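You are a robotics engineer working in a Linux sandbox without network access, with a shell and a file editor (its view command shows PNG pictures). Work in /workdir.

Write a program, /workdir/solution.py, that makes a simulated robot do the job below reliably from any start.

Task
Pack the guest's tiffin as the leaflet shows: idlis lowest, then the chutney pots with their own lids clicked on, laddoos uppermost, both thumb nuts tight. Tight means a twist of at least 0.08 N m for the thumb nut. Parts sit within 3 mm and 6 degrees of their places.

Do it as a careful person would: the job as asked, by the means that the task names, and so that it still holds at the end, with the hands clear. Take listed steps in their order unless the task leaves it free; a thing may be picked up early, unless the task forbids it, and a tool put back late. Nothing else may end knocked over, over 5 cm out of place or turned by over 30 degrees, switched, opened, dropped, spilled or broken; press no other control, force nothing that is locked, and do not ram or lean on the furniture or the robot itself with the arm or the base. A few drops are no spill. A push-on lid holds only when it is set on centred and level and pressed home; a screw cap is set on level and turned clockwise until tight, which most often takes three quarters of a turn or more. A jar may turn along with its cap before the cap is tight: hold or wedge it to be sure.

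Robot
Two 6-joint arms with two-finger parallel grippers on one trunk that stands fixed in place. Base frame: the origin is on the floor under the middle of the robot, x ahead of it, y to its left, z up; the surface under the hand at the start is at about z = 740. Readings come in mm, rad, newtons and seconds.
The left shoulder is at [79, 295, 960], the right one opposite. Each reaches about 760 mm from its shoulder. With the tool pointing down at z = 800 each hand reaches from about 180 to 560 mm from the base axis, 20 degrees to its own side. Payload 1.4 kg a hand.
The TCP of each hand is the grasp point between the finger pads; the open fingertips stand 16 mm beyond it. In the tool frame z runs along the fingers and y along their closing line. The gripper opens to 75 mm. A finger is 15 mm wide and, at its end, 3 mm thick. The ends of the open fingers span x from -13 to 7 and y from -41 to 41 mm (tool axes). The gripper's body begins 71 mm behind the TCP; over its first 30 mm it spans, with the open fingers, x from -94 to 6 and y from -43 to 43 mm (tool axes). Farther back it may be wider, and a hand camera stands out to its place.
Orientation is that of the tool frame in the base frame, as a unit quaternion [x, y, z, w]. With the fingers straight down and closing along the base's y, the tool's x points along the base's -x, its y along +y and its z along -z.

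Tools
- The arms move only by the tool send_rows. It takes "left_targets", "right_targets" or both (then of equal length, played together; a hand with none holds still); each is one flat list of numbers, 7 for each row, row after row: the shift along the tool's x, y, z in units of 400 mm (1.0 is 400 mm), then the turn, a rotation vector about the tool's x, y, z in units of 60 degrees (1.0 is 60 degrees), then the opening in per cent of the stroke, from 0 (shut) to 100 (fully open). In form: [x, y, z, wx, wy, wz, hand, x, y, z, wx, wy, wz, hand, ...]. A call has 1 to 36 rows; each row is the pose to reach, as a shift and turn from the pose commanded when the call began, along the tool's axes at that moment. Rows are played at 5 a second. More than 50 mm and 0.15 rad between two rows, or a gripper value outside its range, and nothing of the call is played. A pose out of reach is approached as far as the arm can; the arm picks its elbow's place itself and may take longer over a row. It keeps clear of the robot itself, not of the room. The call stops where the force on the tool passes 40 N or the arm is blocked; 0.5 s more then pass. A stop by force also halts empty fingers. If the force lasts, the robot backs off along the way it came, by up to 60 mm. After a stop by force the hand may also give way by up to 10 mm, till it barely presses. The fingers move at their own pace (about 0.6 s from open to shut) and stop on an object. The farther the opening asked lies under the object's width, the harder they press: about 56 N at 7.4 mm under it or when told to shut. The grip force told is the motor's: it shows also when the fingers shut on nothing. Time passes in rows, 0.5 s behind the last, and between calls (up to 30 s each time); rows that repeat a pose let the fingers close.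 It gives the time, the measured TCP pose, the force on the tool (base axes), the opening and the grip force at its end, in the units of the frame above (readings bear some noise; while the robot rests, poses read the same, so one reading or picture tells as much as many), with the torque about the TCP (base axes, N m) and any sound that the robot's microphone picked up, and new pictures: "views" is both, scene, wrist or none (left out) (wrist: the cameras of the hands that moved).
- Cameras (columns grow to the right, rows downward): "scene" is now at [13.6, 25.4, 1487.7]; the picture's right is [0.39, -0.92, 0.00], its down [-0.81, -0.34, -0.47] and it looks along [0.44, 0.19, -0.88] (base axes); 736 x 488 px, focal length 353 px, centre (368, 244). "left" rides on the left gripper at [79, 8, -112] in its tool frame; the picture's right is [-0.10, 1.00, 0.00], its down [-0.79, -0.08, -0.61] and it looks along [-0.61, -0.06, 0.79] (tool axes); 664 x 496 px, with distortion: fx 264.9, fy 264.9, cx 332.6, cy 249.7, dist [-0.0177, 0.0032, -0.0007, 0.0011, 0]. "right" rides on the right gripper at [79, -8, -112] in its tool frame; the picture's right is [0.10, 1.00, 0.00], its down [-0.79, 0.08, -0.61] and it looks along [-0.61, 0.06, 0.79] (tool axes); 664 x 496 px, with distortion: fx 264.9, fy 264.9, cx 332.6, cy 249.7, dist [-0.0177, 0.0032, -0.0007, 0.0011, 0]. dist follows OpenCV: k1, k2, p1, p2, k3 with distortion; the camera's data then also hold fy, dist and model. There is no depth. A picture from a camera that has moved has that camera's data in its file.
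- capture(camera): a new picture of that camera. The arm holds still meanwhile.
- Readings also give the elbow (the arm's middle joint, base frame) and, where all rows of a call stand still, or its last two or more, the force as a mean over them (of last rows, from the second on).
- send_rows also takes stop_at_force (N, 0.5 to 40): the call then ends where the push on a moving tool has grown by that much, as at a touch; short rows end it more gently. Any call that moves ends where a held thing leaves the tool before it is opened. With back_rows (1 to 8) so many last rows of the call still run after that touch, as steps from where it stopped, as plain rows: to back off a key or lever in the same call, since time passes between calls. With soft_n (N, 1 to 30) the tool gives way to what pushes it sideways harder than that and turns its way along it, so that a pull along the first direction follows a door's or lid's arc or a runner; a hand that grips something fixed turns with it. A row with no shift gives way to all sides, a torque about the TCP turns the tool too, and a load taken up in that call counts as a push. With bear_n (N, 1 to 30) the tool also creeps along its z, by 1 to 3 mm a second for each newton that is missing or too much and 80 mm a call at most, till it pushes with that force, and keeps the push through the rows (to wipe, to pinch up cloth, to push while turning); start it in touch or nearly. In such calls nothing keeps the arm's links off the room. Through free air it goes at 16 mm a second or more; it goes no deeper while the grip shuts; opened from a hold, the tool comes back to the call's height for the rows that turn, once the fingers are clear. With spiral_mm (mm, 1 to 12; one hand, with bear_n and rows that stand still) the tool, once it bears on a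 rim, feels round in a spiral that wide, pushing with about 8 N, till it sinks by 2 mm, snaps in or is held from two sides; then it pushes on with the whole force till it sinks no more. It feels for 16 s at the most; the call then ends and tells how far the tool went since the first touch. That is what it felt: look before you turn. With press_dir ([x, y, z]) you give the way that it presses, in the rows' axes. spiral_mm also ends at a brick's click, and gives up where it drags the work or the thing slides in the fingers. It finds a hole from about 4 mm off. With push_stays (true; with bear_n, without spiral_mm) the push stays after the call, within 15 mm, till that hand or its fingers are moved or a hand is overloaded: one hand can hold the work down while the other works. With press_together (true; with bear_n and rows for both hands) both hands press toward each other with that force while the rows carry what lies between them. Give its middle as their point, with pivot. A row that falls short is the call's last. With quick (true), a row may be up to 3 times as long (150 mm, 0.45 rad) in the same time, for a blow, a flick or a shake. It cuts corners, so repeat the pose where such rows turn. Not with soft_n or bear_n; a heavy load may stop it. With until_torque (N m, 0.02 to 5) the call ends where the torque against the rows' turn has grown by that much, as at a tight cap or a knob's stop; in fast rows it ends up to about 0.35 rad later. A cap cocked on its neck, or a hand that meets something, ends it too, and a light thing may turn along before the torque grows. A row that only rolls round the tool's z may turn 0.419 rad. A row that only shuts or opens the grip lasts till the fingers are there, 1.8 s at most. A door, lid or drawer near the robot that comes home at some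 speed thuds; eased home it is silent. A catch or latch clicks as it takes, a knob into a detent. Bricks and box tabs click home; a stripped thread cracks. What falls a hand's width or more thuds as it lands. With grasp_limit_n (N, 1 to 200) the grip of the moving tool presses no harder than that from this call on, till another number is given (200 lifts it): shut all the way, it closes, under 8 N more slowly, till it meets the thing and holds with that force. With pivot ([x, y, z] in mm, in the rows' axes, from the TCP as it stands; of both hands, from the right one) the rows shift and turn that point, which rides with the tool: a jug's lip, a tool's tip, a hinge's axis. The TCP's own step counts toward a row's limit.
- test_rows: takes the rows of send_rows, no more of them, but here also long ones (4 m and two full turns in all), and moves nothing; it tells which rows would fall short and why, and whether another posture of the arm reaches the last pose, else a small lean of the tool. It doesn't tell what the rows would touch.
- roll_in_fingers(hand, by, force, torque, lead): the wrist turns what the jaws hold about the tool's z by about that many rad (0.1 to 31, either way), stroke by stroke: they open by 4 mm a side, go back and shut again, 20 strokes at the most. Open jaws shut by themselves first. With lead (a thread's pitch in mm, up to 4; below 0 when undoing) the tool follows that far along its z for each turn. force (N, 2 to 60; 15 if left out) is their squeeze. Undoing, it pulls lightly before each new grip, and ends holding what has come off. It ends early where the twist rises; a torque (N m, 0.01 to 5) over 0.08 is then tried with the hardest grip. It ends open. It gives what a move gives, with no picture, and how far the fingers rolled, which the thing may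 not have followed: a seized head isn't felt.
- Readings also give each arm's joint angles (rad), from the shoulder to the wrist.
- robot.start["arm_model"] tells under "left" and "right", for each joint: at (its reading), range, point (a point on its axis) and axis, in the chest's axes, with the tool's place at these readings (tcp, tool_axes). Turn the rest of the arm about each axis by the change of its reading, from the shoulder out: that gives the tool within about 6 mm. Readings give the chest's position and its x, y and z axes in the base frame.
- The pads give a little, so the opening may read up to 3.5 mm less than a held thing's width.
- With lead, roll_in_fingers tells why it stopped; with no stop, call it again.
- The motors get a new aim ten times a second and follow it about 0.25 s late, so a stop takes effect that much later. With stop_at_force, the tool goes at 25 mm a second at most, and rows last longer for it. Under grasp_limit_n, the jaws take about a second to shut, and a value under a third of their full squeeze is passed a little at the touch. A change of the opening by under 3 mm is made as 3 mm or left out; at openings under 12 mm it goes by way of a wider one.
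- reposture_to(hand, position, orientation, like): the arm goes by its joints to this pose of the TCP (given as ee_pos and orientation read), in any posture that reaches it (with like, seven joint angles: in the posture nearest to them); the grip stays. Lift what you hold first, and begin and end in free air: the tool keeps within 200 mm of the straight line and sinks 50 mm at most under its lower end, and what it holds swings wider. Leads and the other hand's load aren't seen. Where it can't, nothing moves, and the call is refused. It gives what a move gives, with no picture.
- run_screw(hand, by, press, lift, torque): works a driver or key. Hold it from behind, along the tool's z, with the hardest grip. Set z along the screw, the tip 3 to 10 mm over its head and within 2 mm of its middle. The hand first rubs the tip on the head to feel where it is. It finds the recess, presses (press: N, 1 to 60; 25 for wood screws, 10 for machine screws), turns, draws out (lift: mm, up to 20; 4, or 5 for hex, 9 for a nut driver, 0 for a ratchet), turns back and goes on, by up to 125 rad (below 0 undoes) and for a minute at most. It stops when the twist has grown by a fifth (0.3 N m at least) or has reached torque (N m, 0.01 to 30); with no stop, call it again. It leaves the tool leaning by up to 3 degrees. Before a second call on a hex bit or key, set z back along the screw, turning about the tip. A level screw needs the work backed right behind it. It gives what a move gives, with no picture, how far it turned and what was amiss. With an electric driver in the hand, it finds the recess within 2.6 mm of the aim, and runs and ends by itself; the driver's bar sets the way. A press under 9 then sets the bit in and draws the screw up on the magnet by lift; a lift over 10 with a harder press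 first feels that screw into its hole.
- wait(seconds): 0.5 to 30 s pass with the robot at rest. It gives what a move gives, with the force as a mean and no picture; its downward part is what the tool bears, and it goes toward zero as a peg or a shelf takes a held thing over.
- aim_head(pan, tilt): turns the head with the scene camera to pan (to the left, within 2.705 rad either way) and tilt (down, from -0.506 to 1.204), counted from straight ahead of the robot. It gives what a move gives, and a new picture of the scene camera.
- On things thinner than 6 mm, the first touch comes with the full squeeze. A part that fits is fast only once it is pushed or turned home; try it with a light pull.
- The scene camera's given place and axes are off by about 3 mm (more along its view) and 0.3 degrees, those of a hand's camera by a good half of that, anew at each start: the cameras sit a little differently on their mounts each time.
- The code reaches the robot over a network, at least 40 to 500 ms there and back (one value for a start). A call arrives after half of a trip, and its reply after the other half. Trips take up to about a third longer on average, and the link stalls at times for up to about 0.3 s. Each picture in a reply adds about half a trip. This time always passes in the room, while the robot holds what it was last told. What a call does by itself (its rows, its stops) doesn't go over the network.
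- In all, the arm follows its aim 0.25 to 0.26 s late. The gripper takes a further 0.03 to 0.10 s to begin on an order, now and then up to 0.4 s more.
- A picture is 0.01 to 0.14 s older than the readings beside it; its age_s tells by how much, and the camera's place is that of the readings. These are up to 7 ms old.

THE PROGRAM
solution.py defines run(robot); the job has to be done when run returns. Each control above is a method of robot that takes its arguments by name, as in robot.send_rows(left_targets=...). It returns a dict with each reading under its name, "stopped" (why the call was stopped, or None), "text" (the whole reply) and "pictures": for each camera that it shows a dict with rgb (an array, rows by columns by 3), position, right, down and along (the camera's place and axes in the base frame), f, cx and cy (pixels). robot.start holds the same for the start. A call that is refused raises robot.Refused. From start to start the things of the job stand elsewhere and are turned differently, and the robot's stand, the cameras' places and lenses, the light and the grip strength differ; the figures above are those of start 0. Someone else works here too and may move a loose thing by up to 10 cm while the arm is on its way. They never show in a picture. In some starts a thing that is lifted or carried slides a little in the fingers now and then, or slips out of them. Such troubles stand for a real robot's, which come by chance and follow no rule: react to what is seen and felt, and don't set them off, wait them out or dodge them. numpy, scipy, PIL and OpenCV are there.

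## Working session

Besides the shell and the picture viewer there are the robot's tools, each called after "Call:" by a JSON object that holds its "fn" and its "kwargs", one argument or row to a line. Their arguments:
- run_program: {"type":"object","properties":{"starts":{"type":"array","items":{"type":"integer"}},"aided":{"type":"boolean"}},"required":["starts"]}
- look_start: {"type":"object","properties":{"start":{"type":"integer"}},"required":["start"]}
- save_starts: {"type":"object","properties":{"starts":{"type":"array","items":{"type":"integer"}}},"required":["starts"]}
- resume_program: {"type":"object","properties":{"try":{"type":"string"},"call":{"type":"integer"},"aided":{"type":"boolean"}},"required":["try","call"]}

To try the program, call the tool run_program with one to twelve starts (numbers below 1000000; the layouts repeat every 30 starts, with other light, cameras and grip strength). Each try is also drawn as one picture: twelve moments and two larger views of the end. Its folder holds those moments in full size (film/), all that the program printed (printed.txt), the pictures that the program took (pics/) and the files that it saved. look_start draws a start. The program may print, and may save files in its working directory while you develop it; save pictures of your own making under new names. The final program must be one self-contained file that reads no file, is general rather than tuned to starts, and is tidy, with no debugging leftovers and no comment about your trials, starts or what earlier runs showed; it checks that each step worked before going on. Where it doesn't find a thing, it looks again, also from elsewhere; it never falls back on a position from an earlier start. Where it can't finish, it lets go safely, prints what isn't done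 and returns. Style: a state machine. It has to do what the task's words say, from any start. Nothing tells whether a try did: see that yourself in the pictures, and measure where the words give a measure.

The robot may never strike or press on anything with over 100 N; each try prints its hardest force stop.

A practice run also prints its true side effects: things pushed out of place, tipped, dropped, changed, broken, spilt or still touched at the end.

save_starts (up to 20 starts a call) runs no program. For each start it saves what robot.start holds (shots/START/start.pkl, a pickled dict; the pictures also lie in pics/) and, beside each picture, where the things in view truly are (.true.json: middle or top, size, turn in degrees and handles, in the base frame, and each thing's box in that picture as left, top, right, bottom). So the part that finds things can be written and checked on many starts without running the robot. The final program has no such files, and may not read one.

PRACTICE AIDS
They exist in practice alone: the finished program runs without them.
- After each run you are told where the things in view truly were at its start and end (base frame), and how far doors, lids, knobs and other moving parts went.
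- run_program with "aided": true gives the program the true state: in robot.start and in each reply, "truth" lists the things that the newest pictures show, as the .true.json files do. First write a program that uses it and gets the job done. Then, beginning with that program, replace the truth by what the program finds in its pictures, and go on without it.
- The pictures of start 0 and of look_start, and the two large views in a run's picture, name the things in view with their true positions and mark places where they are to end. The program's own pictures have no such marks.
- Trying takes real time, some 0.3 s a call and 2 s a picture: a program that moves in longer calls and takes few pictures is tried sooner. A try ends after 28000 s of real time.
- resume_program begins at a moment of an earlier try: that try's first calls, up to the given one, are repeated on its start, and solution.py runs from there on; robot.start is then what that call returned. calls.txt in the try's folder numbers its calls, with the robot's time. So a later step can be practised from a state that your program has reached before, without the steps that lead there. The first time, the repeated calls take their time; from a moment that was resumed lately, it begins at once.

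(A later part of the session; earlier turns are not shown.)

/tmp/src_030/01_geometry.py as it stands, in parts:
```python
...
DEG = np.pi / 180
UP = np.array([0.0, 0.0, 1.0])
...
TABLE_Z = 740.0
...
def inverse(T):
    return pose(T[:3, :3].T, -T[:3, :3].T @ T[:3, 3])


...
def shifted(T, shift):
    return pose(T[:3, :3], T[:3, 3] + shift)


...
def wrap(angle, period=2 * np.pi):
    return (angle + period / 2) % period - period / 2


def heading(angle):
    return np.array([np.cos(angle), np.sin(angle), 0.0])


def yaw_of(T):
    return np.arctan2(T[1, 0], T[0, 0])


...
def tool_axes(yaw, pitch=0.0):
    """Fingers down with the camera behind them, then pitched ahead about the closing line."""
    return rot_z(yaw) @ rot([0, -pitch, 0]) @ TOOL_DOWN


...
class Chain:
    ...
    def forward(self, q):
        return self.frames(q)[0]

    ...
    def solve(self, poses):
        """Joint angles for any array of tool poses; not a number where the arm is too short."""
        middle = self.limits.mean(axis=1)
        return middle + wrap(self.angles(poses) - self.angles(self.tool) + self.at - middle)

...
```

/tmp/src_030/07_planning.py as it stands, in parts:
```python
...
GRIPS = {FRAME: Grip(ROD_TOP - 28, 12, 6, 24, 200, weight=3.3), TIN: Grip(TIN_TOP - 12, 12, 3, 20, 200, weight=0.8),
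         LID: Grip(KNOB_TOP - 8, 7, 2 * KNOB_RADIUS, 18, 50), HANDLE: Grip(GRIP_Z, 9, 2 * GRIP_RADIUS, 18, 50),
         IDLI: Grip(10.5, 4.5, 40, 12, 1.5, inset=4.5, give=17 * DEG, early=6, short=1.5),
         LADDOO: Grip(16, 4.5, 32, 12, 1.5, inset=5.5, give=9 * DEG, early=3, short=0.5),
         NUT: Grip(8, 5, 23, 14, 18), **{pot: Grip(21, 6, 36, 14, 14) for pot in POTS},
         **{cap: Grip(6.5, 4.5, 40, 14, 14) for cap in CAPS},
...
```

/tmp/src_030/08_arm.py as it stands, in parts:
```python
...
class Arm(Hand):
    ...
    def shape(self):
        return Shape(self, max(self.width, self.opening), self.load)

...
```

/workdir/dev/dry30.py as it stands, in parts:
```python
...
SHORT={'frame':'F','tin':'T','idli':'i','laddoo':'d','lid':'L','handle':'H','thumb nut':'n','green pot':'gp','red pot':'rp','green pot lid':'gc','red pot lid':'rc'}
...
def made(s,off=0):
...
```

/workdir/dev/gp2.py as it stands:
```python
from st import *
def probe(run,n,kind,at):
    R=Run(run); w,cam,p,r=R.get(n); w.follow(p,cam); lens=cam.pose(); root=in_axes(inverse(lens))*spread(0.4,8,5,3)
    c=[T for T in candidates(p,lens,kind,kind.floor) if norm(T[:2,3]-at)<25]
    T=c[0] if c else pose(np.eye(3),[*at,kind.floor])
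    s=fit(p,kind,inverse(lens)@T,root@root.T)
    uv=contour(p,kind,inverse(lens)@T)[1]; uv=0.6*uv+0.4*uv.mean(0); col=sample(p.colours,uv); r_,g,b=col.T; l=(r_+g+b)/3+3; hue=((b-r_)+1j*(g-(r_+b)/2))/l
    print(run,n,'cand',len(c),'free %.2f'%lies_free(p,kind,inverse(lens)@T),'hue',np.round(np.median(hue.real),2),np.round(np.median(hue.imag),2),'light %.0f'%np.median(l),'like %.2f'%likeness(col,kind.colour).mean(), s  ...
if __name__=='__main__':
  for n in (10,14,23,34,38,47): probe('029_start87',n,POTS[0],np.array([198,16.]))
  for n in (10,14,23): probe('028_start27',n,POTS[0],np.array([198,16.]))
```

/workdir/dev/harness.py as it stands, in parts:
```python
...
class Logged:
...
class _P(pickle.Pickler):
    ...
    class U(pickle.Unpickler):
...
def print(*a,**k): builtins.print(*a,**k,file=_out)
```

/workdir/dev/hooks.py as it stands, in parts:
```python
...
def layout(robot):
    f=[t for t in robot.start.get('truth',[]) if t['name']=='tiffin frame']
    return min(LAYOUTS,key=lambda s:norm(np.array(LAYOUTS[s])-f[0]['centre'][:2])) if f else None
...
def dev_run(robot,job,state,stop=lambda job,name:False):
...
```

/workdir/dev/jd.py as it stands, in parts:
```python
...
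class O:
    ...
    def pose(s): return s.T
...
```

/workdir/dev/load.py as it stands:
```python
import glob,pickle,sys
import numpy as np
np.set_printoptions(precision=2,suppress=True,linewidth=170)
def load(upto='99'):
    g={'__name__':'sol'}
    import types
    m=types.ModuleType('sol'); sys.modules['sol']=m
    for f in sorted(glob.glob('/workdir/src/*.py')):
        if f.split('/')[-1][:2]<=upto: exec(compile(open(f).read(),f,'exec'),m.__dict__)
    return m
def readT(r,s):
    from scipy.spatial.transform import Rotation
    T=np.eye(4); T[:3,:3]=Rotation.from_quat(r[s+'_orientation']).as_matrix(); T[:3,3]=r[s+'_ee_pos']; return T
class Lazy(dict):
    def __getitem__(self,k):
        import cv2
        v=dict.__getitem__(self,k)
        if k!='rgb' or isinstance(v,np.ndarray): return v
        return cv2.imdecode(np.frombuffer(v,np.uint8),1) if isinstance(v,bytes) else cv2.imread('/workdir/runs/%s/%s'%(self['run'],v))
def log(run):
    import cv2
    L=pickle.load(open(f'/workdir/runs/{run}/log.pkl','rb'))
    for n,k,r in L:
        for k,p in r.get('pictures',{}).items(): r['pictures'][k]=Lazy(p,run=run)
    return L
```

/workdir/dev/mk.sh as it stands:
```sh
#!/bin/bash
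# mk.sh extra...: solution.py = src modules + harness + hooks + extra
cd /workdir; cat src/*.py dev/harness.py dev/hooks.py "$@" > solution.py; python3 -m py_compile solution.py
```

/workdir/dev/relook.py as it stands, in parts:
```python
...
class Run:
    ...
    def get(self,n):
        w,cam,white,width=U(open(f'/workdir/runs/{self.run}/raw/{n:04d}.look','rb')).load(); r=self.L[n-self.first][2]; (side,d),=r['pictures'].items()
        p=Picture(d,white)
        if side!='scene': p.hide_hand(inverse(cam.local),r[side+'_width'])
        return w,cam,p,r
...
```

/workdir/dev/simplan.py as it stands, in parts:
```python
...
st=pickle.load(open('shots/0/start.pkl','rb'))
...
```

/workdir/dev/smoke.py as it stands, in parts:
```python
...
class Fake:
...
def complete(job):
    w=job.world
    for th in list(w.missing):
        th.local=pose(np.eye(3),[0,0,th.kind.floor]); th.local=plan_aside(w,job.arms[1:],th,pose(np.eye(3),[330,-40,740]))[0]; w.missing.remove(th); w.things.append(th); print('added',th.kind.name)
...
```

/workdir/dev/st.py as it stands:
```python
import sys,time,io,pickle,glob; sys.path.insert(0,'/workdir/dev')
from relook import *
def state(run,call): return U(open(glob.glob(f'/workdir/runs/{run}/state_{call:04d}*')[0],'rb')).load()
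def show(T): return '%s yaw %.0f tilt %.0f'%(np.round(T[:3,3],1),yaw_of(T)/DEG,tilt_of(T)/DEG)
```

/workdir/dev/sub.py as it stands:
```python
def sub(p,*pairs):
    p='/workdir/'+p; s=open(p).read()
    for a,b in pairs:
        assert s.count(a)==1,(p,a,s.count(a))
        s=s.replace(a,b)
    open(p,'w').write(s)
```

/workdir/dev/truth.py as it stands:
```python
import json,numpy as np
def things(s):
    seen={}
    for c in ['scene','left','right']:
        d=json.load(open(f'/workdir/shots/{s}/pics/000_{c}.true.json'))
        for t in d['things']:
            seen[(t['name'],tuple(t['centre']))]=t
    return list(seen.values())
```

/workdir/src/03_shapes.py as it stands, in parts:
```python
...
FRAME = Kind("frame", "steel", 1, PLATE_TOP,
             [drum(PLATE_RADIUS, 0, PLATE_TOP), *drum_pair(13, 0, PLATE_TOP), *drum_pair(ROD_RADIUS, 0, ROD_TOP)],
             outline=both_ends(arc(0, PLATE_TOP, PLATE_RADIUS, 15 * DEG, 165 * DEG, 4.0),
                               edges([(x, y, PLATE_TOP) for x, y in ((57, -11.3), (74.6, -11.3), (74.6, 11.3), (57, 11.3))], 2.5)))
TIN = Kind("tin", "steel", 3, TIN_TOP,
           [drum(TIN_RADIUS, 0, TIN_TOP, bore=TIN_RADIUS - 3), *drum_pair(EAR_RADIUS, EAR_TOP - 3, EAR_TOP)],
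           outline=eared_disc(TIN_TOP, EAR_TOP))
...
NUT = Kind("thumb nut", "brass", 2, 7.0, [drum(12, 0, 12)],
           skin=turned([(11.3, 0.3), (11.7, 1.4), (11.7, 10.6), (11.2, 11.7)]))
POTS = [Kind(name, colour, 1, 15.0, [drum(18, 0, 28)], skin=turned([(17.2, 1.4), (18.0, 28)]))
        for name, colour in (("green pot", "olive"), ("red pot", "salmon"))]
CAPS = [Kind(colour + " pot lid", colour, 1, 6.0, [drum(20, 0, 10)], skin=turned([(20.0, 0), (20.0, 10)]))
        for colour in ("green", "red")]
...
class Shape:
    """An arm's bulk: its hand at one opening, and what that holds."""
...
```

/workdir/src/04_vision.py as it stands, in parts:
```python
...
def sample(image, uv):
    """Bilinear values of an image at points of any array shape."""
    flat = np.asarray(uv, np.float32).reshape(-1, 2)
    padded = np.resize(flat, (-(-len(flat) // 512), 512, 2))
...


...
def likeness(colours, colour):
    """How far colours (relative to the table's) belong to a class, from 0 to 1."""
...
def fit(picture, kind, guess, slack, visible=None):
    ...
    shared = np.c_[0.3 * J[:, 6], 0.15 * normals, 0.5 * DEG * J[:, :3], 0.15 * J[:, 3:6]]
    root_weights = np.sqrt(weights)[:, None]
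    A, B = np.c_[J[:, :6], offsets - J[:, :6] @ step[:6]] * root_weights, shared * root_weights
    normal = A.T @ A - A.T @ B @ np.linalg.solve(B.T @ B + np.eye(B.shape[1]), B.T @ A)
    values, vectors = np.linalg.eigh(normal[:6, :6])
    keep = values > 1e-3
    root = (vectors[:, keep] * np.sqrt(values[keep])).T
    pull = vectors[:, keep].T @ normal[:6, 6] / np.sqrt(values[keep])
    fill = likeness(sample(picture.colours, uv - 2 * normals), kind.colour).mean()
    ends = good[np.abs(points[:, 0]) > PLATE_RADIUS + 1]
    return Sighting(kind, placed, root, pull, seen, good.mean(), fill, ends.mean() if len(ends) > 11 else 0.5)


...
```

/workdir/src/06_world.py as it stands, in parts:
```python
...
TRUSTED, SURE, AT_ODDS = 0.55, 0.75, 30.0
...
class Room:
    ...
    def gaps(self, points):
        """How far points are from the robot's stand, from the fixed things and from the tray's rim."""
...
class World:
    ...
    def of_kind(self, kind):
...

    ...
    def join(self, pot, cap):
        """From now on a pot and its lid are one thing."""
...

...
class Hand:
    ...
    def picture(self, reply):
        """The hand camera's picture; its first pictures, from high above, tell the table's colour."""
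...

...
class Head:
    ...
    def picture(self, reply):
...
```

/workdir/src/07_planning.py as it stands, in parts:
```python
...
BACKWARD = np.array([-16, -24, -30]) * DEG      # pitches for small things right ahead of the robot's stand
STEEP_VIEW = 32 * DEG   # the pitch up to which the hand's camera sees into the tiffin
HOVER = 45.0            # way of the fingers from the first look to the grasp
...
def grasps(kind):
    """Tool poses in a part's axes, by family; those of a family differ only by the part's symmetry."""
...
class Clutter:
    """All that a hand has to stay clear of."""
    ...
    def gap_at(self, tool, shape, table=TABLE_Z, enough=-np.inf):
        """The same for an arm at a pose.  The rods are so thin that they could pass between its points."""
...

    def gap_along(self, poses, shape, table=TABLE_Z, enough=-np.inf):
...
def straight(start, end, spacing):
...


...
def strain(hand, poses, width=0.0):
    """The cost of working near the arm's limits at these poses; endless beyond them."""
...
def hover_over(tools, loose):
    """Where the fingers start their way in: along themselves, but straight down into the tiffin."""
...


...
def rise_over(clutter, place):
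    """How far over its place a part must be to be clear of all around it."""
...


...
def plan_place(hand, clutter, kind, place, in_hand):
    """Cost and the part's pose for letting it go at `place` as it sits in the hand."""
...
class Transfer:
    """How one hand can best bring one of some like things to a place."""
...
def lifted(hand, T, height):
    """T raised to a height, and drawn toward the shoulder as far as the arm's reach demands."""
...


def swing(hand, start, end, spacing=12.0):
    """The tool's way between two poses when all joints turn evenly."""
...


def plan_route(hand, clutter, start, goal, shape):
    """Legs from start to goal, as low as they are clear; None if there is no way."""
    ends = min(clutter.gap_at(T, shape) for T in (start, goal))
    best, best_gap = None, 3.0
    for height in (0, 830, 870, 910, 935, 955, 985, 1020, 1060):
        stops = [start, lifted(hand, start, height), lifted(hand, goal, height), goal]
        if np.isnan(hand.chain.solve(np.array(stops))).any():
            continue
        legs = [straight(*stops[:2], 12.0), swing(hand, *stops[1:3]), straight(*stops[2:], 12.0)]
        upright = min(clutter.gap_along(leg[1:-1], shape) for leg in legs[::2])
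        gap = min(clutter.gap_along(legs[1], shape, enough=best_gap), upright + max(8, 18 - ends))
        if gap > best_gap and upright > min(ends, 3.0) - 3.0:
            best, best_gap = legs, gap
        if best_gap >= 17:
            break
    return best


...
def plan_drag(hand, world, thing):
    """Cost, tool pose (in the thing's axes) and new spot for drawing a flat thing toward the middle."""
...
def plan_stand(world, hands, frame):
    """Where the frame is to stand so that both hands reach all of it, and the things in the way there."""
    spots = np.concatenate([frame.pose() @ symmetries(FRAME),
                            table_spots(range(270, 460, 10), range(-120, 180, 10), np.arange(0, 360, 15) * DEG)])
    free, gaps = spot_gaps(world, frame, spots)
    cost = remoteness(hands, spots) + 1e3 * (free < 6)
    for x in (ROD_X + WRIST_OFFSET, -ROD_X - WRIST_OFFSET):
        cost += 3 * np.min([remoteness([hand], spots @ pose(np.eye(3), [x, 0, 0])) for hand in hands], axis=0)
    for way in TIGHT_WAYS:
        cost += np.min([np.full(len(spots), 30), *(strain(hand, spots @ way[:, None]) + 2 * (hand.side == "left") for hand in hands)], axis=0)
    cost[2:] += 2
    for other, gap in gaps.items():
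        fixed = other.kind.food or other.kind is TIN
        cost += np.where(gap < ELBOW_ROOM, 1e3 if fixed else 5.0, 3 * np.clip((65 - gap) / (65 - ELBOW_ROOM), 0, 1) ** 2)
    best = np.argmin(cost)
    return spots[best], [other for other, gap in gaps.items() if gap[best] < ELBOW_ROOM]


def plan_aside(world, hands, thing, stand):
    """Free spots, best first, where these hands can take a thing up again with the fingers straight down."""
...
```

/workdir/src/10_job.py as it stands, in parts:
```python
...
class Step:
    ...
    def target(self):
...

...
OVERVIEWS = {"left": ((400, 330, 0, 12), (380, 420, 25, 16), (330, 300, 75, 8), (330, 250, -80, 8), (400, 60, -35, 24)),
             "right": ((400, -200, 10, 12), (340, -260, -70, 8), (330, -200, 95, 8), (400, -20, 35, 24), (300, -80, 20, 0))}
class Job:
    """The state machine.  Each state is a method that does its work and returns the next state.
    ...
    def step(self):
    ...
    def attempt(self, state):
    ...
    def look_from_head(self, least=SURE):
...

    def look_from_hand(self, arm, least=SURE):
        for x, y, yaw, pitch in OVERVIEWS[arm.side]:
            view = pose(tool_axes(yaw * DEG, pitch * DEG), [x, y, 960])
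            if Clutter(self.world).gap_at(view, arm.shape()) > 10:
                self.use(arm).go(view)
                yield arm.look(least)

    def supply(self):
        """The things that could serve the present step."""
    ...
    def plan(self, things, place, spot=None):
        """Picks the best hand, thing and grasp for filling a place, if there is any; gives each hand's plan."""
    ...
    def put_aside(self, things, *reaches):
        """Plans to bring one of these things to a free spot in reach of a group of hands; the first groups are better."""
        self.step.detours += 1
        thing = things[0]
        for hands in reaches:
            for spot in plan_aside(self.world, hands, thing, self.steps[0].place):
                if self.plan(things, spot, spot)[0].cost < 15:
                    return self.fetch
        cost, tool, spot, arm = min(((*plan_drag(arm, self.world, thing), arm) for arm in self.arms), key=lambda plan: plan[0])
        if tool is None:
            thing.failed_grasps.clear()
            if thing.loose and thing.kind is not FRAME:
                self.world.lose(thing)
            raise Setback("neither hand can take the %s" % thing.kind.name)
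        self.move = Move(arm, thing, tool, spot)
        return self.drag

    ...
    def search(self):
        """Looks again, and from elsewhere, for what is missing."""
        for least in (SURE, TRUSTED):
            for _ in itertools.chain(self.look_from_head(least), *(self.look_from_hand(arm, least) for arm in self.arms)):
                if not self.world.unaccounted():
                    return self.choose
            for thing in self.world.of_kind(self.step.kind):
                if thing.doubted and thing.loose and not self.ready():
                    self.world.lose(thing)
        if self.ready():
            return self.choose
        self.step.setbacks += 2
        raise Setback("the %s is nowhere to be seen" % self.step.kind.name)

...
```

```bash
cd /workdir/dev && export OMP_NUM_THREADS=1 && python3 - <<'E'
from sub import sub
sub('src/04_vision.py',
("""    fill = likeness(sample(picture.colours, uv - 2 * normals), kind.colour).mean()
""","""    depths = [2, 6 * picture.focal[0] / placed[2, 3]] if kind in POTS else [2]      # a pot's wall is too dark to tell by
    fill = max(likeness(sample(picture.colours, uv - depth * normals), kind.colour).mean() for depth in depths)
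"""))
sub('src/10_job.py',
("""    def look_from_hand(self, arm, least=SURE):
        for x, y, yaw, pitch in OVERVIEWS[arm.side]:
            view = pose(tool_axes(yaw * DEG, pitch * DEG), [x, y, 960])
            if Clutter(self.world).gap_at(view, arm.shape()) > 10:
""","""    def look_from_hand(self, arm, least=SURE, aside=0.0):
        for x, y, yaw, pitch in OVERVIEWS[arm.side]:
            view = pose(tool_axes(yaw * DEG, pitch * DEG), [x, y, 960] + aside * heading(np.pi + 2.4 * self.step.setbacks))
            if Clutter(self.world).gap_at(view, arm.shape()) > 10 and (not aside or np.isfinite(strain(arm, view[None, None]))):
"""),
("""        for least in (SURE, TRUSTED):
            for _ in itertools.chain(self.look_from_head(least), *(self.look_from_hand(arm, least) for arm in self.arms)):
""","""        for least, aside in ((SURE, 0), (SURE, 50), (TRUSTED, 0)):
            views = [self.look_from_head(least), *(self.look_from_hand(arm, least, aside) for arm in self.arms)]
            for _ in itertools.chain(*views):
"""))
E
python3 - <<'E'
from gp2 import *
for n in (10,14): probe('029_start87',n,POTS[0],np.array([198,16.]))
j=state('029_start87',49)
for k in range(4):
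    print(k,[[float(strain(a,pose(tool_axes(yaw*DEG,p*DEG),[x,y,960]+50*heading(np.pi+2.4*k))[None,None])[0].round(1)) for x,y,yaw,p in OVERVIEWS[a.side]] for a in j.arms])
E
cat > x9.py <<'E'
def run(robot):
    robot=Logged(robot); job=Job(robot); count=[0]; L=layout(robot)
    mode={2:'p',3:'pn',27:'p',19:'p',0:'i',15:'i',5:'in'}[L]; print('layout',L,mode)
    S=job.steps; keep=S[:2]+S[2:5]*('i' in mode)+S[5:10]*('p' in mode)+S[-2:]*('n' in mode); job.steps[:]=keep; job.loose_nuts=[]
    def stop(job,name):
        count[0]+=name=='recover'
        return count[0]>4 or robot.n>520
    dev_run(robot,job,job.survey,stop)
E
(time python3 smoke.py 2 > /tmp/s2.txt 2>&1) & (python3 smoke.py 27 > /tmp/s27.txt 2>&1); wait; cat /tmp/s2.txt /tmp/s27.txt
```

```text
029_start87 10 cand 1 free 0.61 hue 0.07 0.44 light 30 like 0.49 sup 0.96 seen 0.56 fill 0.42 free 0.70 merit 0.20 [198.2  19.7 736. ]
029_start87 14 cand 1 free 0.73 hue 0.02 0.43 light 43 like 1.00 sup 0.98 seen 1.00 fill 0.64 free 0.76 merit 0.98 [200.   16.6 740.6]
0 [[0.0, 0.0, 0.0, 0.0, 0.0], [0.0, 0.0, 0.0, 0.0, 0.0]]
1 [[0.0, 0.0, 0.0, 0.0, 0.0], [0.0, 0.0, 0.0, 0.0, 0.1]]
2 [[0.0, 0.0, 0.0, 0.0, 0.0], [0.0, 0.0, 0.0, 0.0, 0.3]]
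3 [[0.0, 0.0, 0.0, 0.0, 0.0], [0.0, 0.0, 0.0, 0.0, 0.0]]
added red pot lid
set_aside frame 27; set_aside frame 72; put_in frame 112; put_in tin 160; put_in idli 217; put_in idli 274; put_in idli 337; put_in tin 407; put_in green pot 470; set_aside red pot 539; put_in red pot 583; put_in green pot lid 638; set_aside red pot lid 697; put_in red pot lid 738; put_in tin 791; put_in laddoo 843; put_in laddoo 891; put_in laddoo 936; put_in laddoo 985; set_aside lid 1040; set_aside lid 1078; put_in lid 1120; put_in handle 1172; put_in thumb nut 1228; set_aside thumb nut 1283; Setback: no clear way for the left hand
recover thumb nut 1283; set_aside thumb nut 1286; Setback: no clear way for the left hand
recover thumb nut 1286; set_aside thumb nut 1290; Setback: no clear way for the left hand
recover thumb nut 1290; set_aside thumb nut 1291; Setback: no clear way for the left hand
recover thumb nut 1291; set_aside thumb nut 1292; Setback: no clear way for the left hand
recover thumb nut 1292; set_aside thumb nut 1293; Setback: no clear way for the left hand
recover thumb nut 1293; set_aside thumb nut 1294; Setback: no clear way for the left hand
recover thumb nut 1294; set_aside thumb nut 1295; Setback: no clear way for the left hand
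recover thumb nut 1295; set_aside thumb nut 1296; Setback: no clear way for the left hand
recover thumb nut 1296; set_aside thumb nut 1297; Setback: no clear way for the left hand
recover thumb nut 1297; set_aside thumb nut 1298; Setback: no clear way for the left hand
finish thumb nut 1298; Not done: putting in the thumb nut
Not done: tightening a thumb nut
Not done: tightening a thumb nut

start 2 clock 1313 calls 640 cpu 82
set_aside frame 22; put_in frame 58; put_in tin 105; put_in idli 175; set_aside idli 234; put_in idli 272; put_in idli 338; put_in tin 397; Setback: neither hand can take the green pot
recover green pot 446; search green pot 454; 
start 27 clock 454 calls 216 cpu 35
real	1m23.184s
user	1m22.565s
sys	0m0.443s
```

```bash
cd /workdir/dev && export OMP_NUM_THREADS=1 && cat dry30.py | head -40; cat > near.py <<'E'
from dry30 import *
job=made(27); w=job.world; pot=w.of_kind(POTS[0])[0]; print(pot.pose()[:3,3]); print([(t.kind.name,t.pose()[:2,3].round()) for t in w.things if t.pose()[0,3]<330])
fam=grasps(pot.kind); cl=Clutter(w); grip=GRIPS[pot.kind]
for arm in job.arms:
    for f in fam:
        tools=pot.pose()@f; hov=hover_over(tools,True); sh=Shape(arm,grip.width+grip.gap)
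        c=strain(arm,np.array([tools,hov]),sh.width); o=[]
        for i in np.argsort(c)[:3]:
            if np.isfinite(c[i]): o.append('yaw %d c %.1f gap %.1f'%(wrap(yaw_of(tools[i])+np.pi)/DEG,c[i],cl.gap_along(straight(tools[i],hov[i],20),sh,TABLE_Z-8)))
        print(arm.side,'%.0f'%(np.arcsin(-f[0][2,0])/DEG),o)
E
python3 near.py
```

```text
# plan the whole job from truth for the given layouts
import sys,time; sys.path.insert(0,'/workdir/dev')
from load import *; import load as LD; sol=LD.load(); from sol import *
from truth import things
NAMES={'tiffin frame':FRAME,'tiffin tin':TIN,'tiffin lid':LID,'tiffin handle':HANDLE,'small idli':IDLI,'laddoo':LADDOO,'thumb nut':NUT,'green chutney pot':POTS[0],'red chutney pot':POTS[1],'green pot lid':CAPS[0],'red pot lid':CAPS[1]}
SHORT={'frame':'F','tin':'T','idli':'i','laddoo':'d','lid':'L','handle':'H','thumb nut':'n','green pot':'gp','red pot':'rp','green pot lid':'gc','red pot lid':'rc'}
class R: pass
def made(s,off=0):
    r=R(); r.start=pickle.load(open(f'/workdir/shots/{s}/start.pkl','rb')); job=Job(r); w=job.world
    for t in things(s):
        k=NAMES.get(t['name']); th=next((m for m in w.missing if m.kind is k),None)
        if th: w.missing.remove(th); w.things.append(th); th.local=pose(rot_z(t['yaw']*DEG),[*t['centre'][:2],k.floor])
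    p=job.head.picture(r.start); w.discover(p,job.head.camera,w.missing,0.6) if w.missing else 0
    w.room.take_in(p,job.head.camera.pose()); w.room.bare|=~plan_view(p,job.head.camera.pose(),745)[1]&(PLAN[...,0]>200)&(PLAN[...,0]<640)&(PLAN[...,1]<640); w.room.work_out(w.things)
    for a in job.arms: a.linkage.errors=a.linkage.errors.copy(); a.linkage.errors[3]=off*DEG
    return job
def dry(job):
    import os
    o=[]; t0=time.time()
    for n in range(45):
        st=job.step
        if st is None or (os.environ.get('N') and job.steps.index(st)>int(os.environ['N'])): break
        if not st.done and not job.supply(): o.append('(no %s)'%SHORT[st.kind.name]); job.steps.remove(st); job.steps[:]=[s for s in job.steps if s.base is not st]; job.loose_nuts[:]=[s for s in job.loose_nuts if s is not st]; continue
        try: s=job.choose()
        except Setback as e: o.append('SETBACK %s'%e); break
        m=job.move
        if s==job.tighten:
            seat=st.target()[:3,3]+(NUT_SEAT-st.place[2,3])*UP
            o.append('s%d'%max(len(plan_stroke(a,Clutter(job.world,[st.thing]),seat)) for a in job.arms)); job.loose_nuts.remove(st); continue
        if s==job.drag: o.append('DRAG-'+SHORT[m.thing.kind.name]); m.thing.local=m.spot; continue
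        if s!=job.fetch: continue
        T=m.spot if m.spot is not None else st.target()
        c=Transfer(m.arm,job.world,[m.thing],T).cost
        o.append('%s%s:%s%.0f/%.0f'%('' if m.spot is None else '*' if T[2,3]<742 else '+',SHORT[m.thing.kind.name],m.arm.side[0],pitch_of(m.grasp)/DEG,c)+('@%d,%d,%d'%(*T[:2,3],round(yaw_of(T)/DEG)) if m.thing.kind is FRAME else ''))
        if m.spot is not None or st.base is None: m.thing.local=T
        else: m.thing.parent=st.base.thing; m.thing.local=st.place
        if m.spot is None: st.thing=m.thing; st.done=True
    return ' '.join(o)+' %.0fs'%(time.time()-t0)
if __name__=='__main__':
    for a in sys.argv[1:]:
[198.  16. 740.]
[('tin', array([255., 373.])), ('handle', array([235., 129.])), ('green pot', array([198.,  16.])), ('red pot', array([ 267., -162.])), ('thumb nut', array([ 290., -249.])), ('thumb nut', array([244., 257.])), ('green pot lid', array([312., -53.]))]
left -0 []
left 8 []
left 16 []
left 24 []
left 32 []
left 39 []
left 45 []
left 51 ['yaw -140 c 11.7 gap 1.8']
left -16 []
left -24 ['yaw 49 c 11.3 gap -7.4', 'yaw -49 c 11.8 gap 4.8', 'yaw 59 c 13.8 gap -2.9']
left -30 ['yaw 49 c 4.8 gap -4.1', 'yaw 40 c 7.1 gap -6.5', 'yaw 29 c 9.3 gap 0.0']
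right -0 []
right 8 []
right 16 []
right 24 []
right 32 []
right 39 []
right 45 []
right 51 ['yaw 140 c 11.2 gap 1.8']
right -16 []
right -24 ['yaw -49 c 11.3 gap -7.4', 'yaw -59 c 14.3 gap -2.9']
right -30 ['yaw -49 c 4.8 gap 2.7', 'yaw -39 c 7.1 gap 1.5', 'yaw -29 c 9.3 gap 1.6']
```

```bash
cd /workdir/dev && export OMP_NUM_THREADS=1 && cat dry31.py; cat > near2.py <<'E'
# smoke test from a real survey state, jumping over the steps that are not named
import sys; ARGS=sys.argv[1:]; sys.argv[1:]=[]
from smoke import *
import smoke,st as ST,glob,os
for name in ARGS:
    run,*kinds=name.split(':')
    job=ST.U(open(sorted(glob.glob(f'/workdir/runs/{run}/state_*'))[0],'rb')).load() if '_' in run else made(int(run)); smoke.job=job
    if run=='029_start87':
        th=job.world.missing.pop(); th.local=pose(np.eye(3),[198,16,740]); job.world.things.append(th)
    complete(job); r=Fake(job); job.robot=r
    for a in job.arms: a.robot=r; r.T[a.side]=a.command=a.linkage.reading
    state=job.choose; t0=time.time(); print(run,end=' ')
    while state:
        r.state=state.__name__; st=job.step
        if r.state=='choose' and st and (st.done or st.kind is not FRAME and st.kind.name[:3] not in kinds[0].split(',')):
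            if st.done: break
            th=job.supply()[0]; st.thing=th; st.done=True; th.parent=st.base.thing; th.local=st.place
            if st.kind in CAPS: job.world.join(st.base.thing,th)
            continue
        def traced(state=state):
            try: return state()
            except Setback:
                if os.environ.get('DUMP'): ST_P(open('/tmp/dump.pkl','wb')).dump(job); sys.exit(traceback.format_exc())
                raise
            except Exception: traceback.print_exc(); raise
        if r.state in('fetch','drag'):
            m=job.move; T=m.spot if m.spot is not None else st.target()
            print('%s%s%s:%s%.0f/%.0f'%('DRAG'*(r.state=='drag'),'*'*(m.spot is not None),SHORT[m.thing.kind.name],m.arm.side[0],np.arcsin(-m.grasp[2,0])/DEG,Transfer(m.arm,job.world,[m.thing],T).cost if r.state=='fetch' else 0),m.thing.pose()[:2,3].round(),*([T[:2,3]] if st.kind is FRAME else []),end='; ',flush=True)
        if r.state=='search' or (st and st.setbacks>3): break
        class ST_P(pickle.Pickler):
            def persistent_id(self,o):
                if isinstance(o,Kind): return ('kind',o.name)
                if isinstance(o,Fake): return ('robot',)
                if isinstance(o,type) and getattr(sol,o.__name__,None) is o and o.__module__=='sol': return ('class',o.__name__)
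        state=job.attempt(traced)
    print('cpu %.0f'%(time.time()-t0))
E
(DUMP=1 python3 near2.py 2:thu > /tmp/a.txt 2>&1) & python3 near2.py 029_start87:gre,red 029_start62:gre,red,thu > /tmp/b.txt 2>&1; wait; cat /tmp/a.txt /tmp/b.txt
```

```text
# plan the whole job from real survey states
from st import *
src=open('/workdir/dev/dry30.py').read(); exec(src[src.index('SHORT='):src.index('class R')]); exec(src[src.index('def dry('):src.index("if __name__")])
for run in sys.argv[1:]:
    f=sorted(glob.glob(f'/workdir/runs/{run}/state_*'))[0]
    print(run,dry(U(open(f,'rb')).load()),flush=True)
added red pot lid
2 *H:r8/12 [254. 119.] [ 310. -135.]; *gp:l-0/1 [243. 181.] [250. -60.]; F:l-0/0 [467. 232.] [300. 130.]; n:r24/2 [569. -49.]; *n:l-24/6 [212.  23.]; Traceback (most recent call last):
  File "/workdir/dev/near2.py", line 21, in traced
    try: return state()
                ~~~~~^^
  File "/workdir/src/10_job.py", line 236, in set_aside
    self.arm.set_down(None, lambda: self.move.spot)
    ~~~~~~~~~~~~~~~~~^^^^^^^^^^^^^^^^^^^^^^^^^^^^^^
  File "/workdir/src/09_skills.py", line 135, in set_down
    over, grip = self.bring_over(base, target), GRIPS[self.load.kind]
                 ~~~~~~~~~~~~~~~^^^^^^^^^^^^^^
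  File "/workdir/src/09_skills.py", line 90, in bring_over
    self.go(goal(rise_over(clutter, planned)))
    ~~~~~~~^^^^^^^^^^^^^^^^^^^^^^^^^^^^^^^^^^^
  File "/workdir/src/08_arm.py", line 108, in go
    raise Setback("no clear way for the %s hand" % self.side)
sol.Setback: no clear way for the left hand

029_start87 Traceback (most recent call last):
  File "/workdir/dev/near2.py", line 17, in <module>
    th=job.supply()[0]; st.thing=th; st.done=True; th.parent=st.base.thing; th.local=st.place
                                                             ^^^^^^^^^^^^^
AttributeError: 'NoneType' object has no attribute 'thing'
```

```bash
cd /workdir/dev && export OMP_NUM_THREADS=1 && sed -i 's/^from smoke import \*/import st as ST\nfrom smoke import */; s/^import smoke,st as ST,glob,os/import smoke,glob,os\nclass U2(pickle.Unpickler):\n    def persistent_load(self,k): return None if k[0]=="robot" else getattr(sol,k[1]) if k[0]=="class" else {q.name:q for q in [*KINDS,*CLOSED.values()]}[k[1]]/; s/ST\.U(/U2(/; s/^import st as ST$//' near2.py && sed -i '/^import st as ST$/d' near2.py && python3 - <<'E'
from st import *
job=U(open('/tmp/dump.pkl','rb')).load(); arm=job.arm; cl=Clutter(job.world); sh=arm.shape(); start=arm.pose()
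print(show(start),'tool yaw',yaw_of(start)/DEG,'spot',job.move.spot[:3,3]); 
placed=plan_place(arm,cl,NUT,job.move.spot,arm.load.local)[1]; goal=shifted(placed@inverse(arm.load.local),rise_over(cl,job.move.spot)*UP); print(show(goal))
print('ends',[cl.gap_at(T,sh) for T in (start,goal)])
for height in (0, 830, 870, 910, 935, 955, 985, 1020, 1060):
    stops = [start, lifted(arm, start, height), lifted(arm, goal, height), goal]
    if np.isnan(arm.chain.solve(np.array(stops))).any(): print(height,'nan'); continue
    legs = [straight(*stops[:2], 12.0), swing(arm, *stops[1:3]), straight(*stops[2:], 12.0)]
    print(height,stops[1][:3,3].round(),stops[2][:3,3].round(),[round(cl.gap_along(l[1:-1],sh),1) for l in legs])
print([(t.kind.name,t.pose()[:3,3].round()) for t in job.world.things if t.loose])
E
python3 near2.py 029_start87:gre,red > /tmp/a.txt 2>&1 & python3 near2.py 029_start62:gre,red,thu > /tmp/b.txt 2>&1; wait; cat /tmp/a.txt /tmp/b.txt
```

```text
[214.5  18.8 774.8] yaw 122 tilt 156 tool yaw 121.98837957476645 spot [430. 270. 740.]
[430.  264.5 787.3] yaw 90 tilt 156
ends [np.float64(17.45167774302888), 25.0]
0 [215.  19. 775.] [430. 265. 787.] [25.0, np.float64(-10.0), 25.0]
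830 [215.  19. 830.] [430. 265. 830.] [np.float64(23.7), np.float64(-10.3), 25.0]
870 [211.  24. 870.] [430. 265. 870.] [np.float64(22.6), np.float64(-12.8), 25.0]
910 [190.  64. 910.] [430. 265. 910.] [np.float64(12.8), np.float64(-7.1), 25.0]
935 [168. 103. 935.] [430. 265. 935.] [np.float64(-4.3), np.float64(-6.9), 25.0]
955 [131. 171. 955.] [430. 265. 955.] [np.float64(-24.4), np.float64(9.7), 25.0]
985 [215.  19. 775.] [408. 267. 985.] [25.0, np.float64(-7.5), 25.0]
1020 [215.  19. 775.] [430. 265. 787.] [25.0, np.float64(-10.0), 25.0]
1060 [215.  19. 775.] [430. 265. 787.] [25.0, np.float64(-10.0), 25.0]
[('frame', array([299., 140., 740.]))]
029_start87 *gc:l-0/1 [313. -55.] [325. 210.]; F:l16/1 [508. 157.] [340. -30.]; Setback: neither hand can take the green pot
cpu 5
029_start62 *gp:l-0/1 [244. 179.] [310. -90.]; *H:r8/12 [255. 117.] [ 310. -195.]; F:l-0/0 [469. 231.] [300. 130.]; gp:l24/7 [310. -90.]; *rp:l45/8 [ 215. -207.]; rp:l-0/5 [415. 285.]; gc:l16/4 [279.  -9.]; *rc:l-30/12 [201. -67.]; rc:l-0/6 [400. 420.]; n:r24/3 [573. -55.]; *n:l-24/7 [213.  21.]; Setback: no clear way for the left hand
Setback: no clear way for the left hand
Setback: no clear way for the left hand
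Setback: no clear way for the left hand
cpu 19
```

```bash
cd /workdir/dev && export OMP_NUM_THREADS=1 && python3 - <<'E'
from sub import sub
sub('src/07_planning.py',
('''    """Legs from start to goal, as low as they are clear; None if there is no way."""
    ends = min(clutter.gap_at(T, shape) for T in (start, goal))
    best, best_gap = None, 3.0
    for height in (0, 830, 870, 910, 935, 955, 985, 1020, 1060):
        stops = [start, lifted(hand, start, height), lifted(hand, goal, height), goal]
        if np.isnan(hand.chain.solve(np.array(stops))).any():
            continue
        legs = [straight(*stops[:2], 12.0), swing(hand, *stops[1:3]), straight(*stops[2:], 12.0)]
        upright = min(clutter.gap_along(leg[1:-1], shape) for leg in legs[::2])
        gap = min(clutter.gap_along(legs[1], shape, enough=best_gap), upright + max(8, 18 - ends))
        if gap > best_gap and upright > min(ends, 3.0) - 3.0:
            best, best_gap = legs, gap
        if best_gap >= 17:
            break
    return best
''','''    """Legs from start to goal, as low as they are clear, or else round a corner; None if there is no way."""
    if np.isnan(q := hand.chain.solve(np.array([start, goal]))).any():
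        return None
    ends, middle = min(clutter.gap_at(T, shape) for T in (start, goal)), hand.chain.forward(q.mean(axis=0))
    turnings = np.array([shifted(middle, way * heading(a * DEG) + (850 - middle[2, 3]) * UP)
                         for way in (100, 200) for a in range(0, 360, 45)])
    routes = [(height, []) for height in (0, 830, 870, 910, 935, 955, 985, 1020, 1060)]
    routes += [(850, [turning]) for turning in turnings[np.isfinite(strain(hand, turnings[None], shape.width))]]
    best, best_gap = None, 3.0
    for height, via in routes:
        if best_gap >= (8 if via else 17):
            break
        stops = [lifted(hand, start, height), *via, lifted(hand, goal, height)]
        up, down = straight(start, stops[0], 12.0), straight(stops[-1], goal, 12.0)
        across = [swing(hand, *pair) for pair in itertools.pairwise(stops)]
        upright = min(clutter.gap_along(leg[1:-1], shape) for leg in (up, down))
        gap = min(clutter.gap_along(np.concatenate(across), shape, enough=best_gap), upright + max(8, 18 - ends))
        if gap > best_gap and upright > min(ends, 3.0) - 3.0:
            best, best_gap = [up, *across, down], gap
    return best
'''),
('''    for other, gap in gaps.items():
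        fixed = other.kind.food or other.kind is TIN
''','''    for other, gap in gaps.items():
        if other.kind in (NUT, *POTS, *CAPS) and other.pose()[0, 3] < CRAMPED_X:
            gap -= 130      # the hand has to lean back over that much of the table to take it
        fixed = other.kind.food or other.kind is TIN
'''),
('''STEEP_VIEW =''','''CRAMPED_X = 228.0       # up to which they need these
STEEP_VIEW ='''))
sub('src/10_job.py',
('''        thing = things[0]
        for hands in reaches:
            for spot in plan_aside(self.world, hands, thing, self.steps[0].place):
                if self.plan(things, spot, spot)[0].cost < 15:
                    return self.fetch
        cost, tool, spot, arm = min(((*plan_drag(arm, self.world, thing), arm) for arm in self.arms), key=lambda plan: plan[0])
        if tool is None:
''','''        thing, awkward = things[0], []
        for hands in reaches:
            for spot in plan_aside(self.world, hands, thing, self.steps[0].place):
                cost = self.plan(things, spot, spot)[0].cost
                if cost < 15:
                    return self.fetch
                awkward += [(cost, self.move)] * bool(self.move)
        cost, tool, spot, arm = min(((*plan_drag(arm, self.world, thing), arm) for arm in self.arms), key=lambda plan: plan[0])
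        if tool is None and awkward:
            self.move = min(awkward, key=lambda plan: plan[0])[1]
            return self.fetch
        if tool is None:
'''))
E
python3 near2.py 029_start87:gre,red 030_start93:gre,red,thu 029_start84:gre,red,thu > /tmp/a.txt 2>&1 & python3 near2.py 029_start62:gre,red,thu 030_start109:gre,red 029_start65:thu 030_start90:red > /tmp/b.txt 2>&1; wait; cat /tmp/a.txt /tmp/b.txt
```

```text
029_start87 *gc:l-0/1 [313. -55.] [325. 210.]; *gp:r-30/14 [198.  16.] [415. 105.]; F:l16/1 [508. 157.] [340. -30.]; gp:l8/2 [415. 105.]; rp:r-0/2 [ 269. -163.]; gc:l8/3 [325. 210.]; rc:r-0/3 [333. 116.]; cpu 16
030_start93 *n:l-0/1 [279. -25.] [310. 150.]; *gc:l39/3 [320.  67.] [505.  45.]; *rc:l45/4 [223. -43.] [ 370. -150.]; F:l-0/0 [435. 156.] [310. -10.]; gp:r-0/3 [ 262. -244.]; rp:r24/5 [ 302. -161.]; gc:l-0/5 [505.  45.]; rc:r16/4 [ 370. -149.]; n:l-0/1 [310. 150.]; n:l24/2 [585.  82.]; cpu 20
029_start84 DRAG*H:l-0/0 [234.  92.] [300.51 115.01]; *H:l8/14 [301. 115.] [550.   0.]; F:l-0/0 [376. 242.] [290. 100.]; gp:r-16/6 [ 538. -256.]; *rp:l-30/6 [ 219. -242.]; rp:l-0/6 [310. 420.]; gc:l16/5 [475. 129.]; rc:l-0/6 [277. 269.]; n:l-0/1 [282. -54.]; n:l-0/1 [ 268. -144.]; cpu 21
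029_start62 *H:r8/12 [255. 117.] [ 310. -150.]; F:l-0/0 [469. 231.] [390. 170.]; gp:l-0/2 [244. 179.]; *rp:l45/8 [ 215. -207.]; rp:l-0/1 [370. 360.]; gc:l-0/3 [279.  -9.]; *rc:l-30/8 [201. -67.]; rc:l-0/3 [445. 375.]; n:r32/5 [573. -55.]; n:l-30/6 [213.  21.]; cpu 14
030_start109 DRAG*rc:r0/0 [ 186. -128.] [ 255.97 -135.31]; F:l-0/0 [461. 124.] [320. -30.]; gp:l-0/2 [277. 204.]; rp:l24/3 [261.  73.]; *gc:r-24/5 [ 221. -320.]; gc:r-0/3 [ 430. -390.]; rc:r24/4 [ 256. -135.]; cpu 15
029_start65 *n:l-0/1 [336. -18.] [265. -75.]; *n:l45/4 [ 223. -105.] [ 310. -195.]; F:l8/1 [471.  86.] [370.  20.]; n:l16/2 [265. -75.]; n:l24/2 [ 310. -194.]; cpu 11
030_start90 *H:r16/1 [317. 155.] [ 370. -225.]; F:l-0/0 [458. 216.] [340.  50.]; rp:l-0/1 [ 285. -137.]; rc:l-0/7 [236.  22.]; cpu 7
```

```bash
cd /workdir && sed -i "s/mode={.*}\[L\]/mode={2:'pn',27:'p',24:'p',0:'i',15:'i',5:'in'}[L]/; s/robot.n>520/robot.n>650/" dev/x9.py && sh dev/mk.sh dev/x9.py && cp -r src /tmp/src_031
```

```text
(no output)
```

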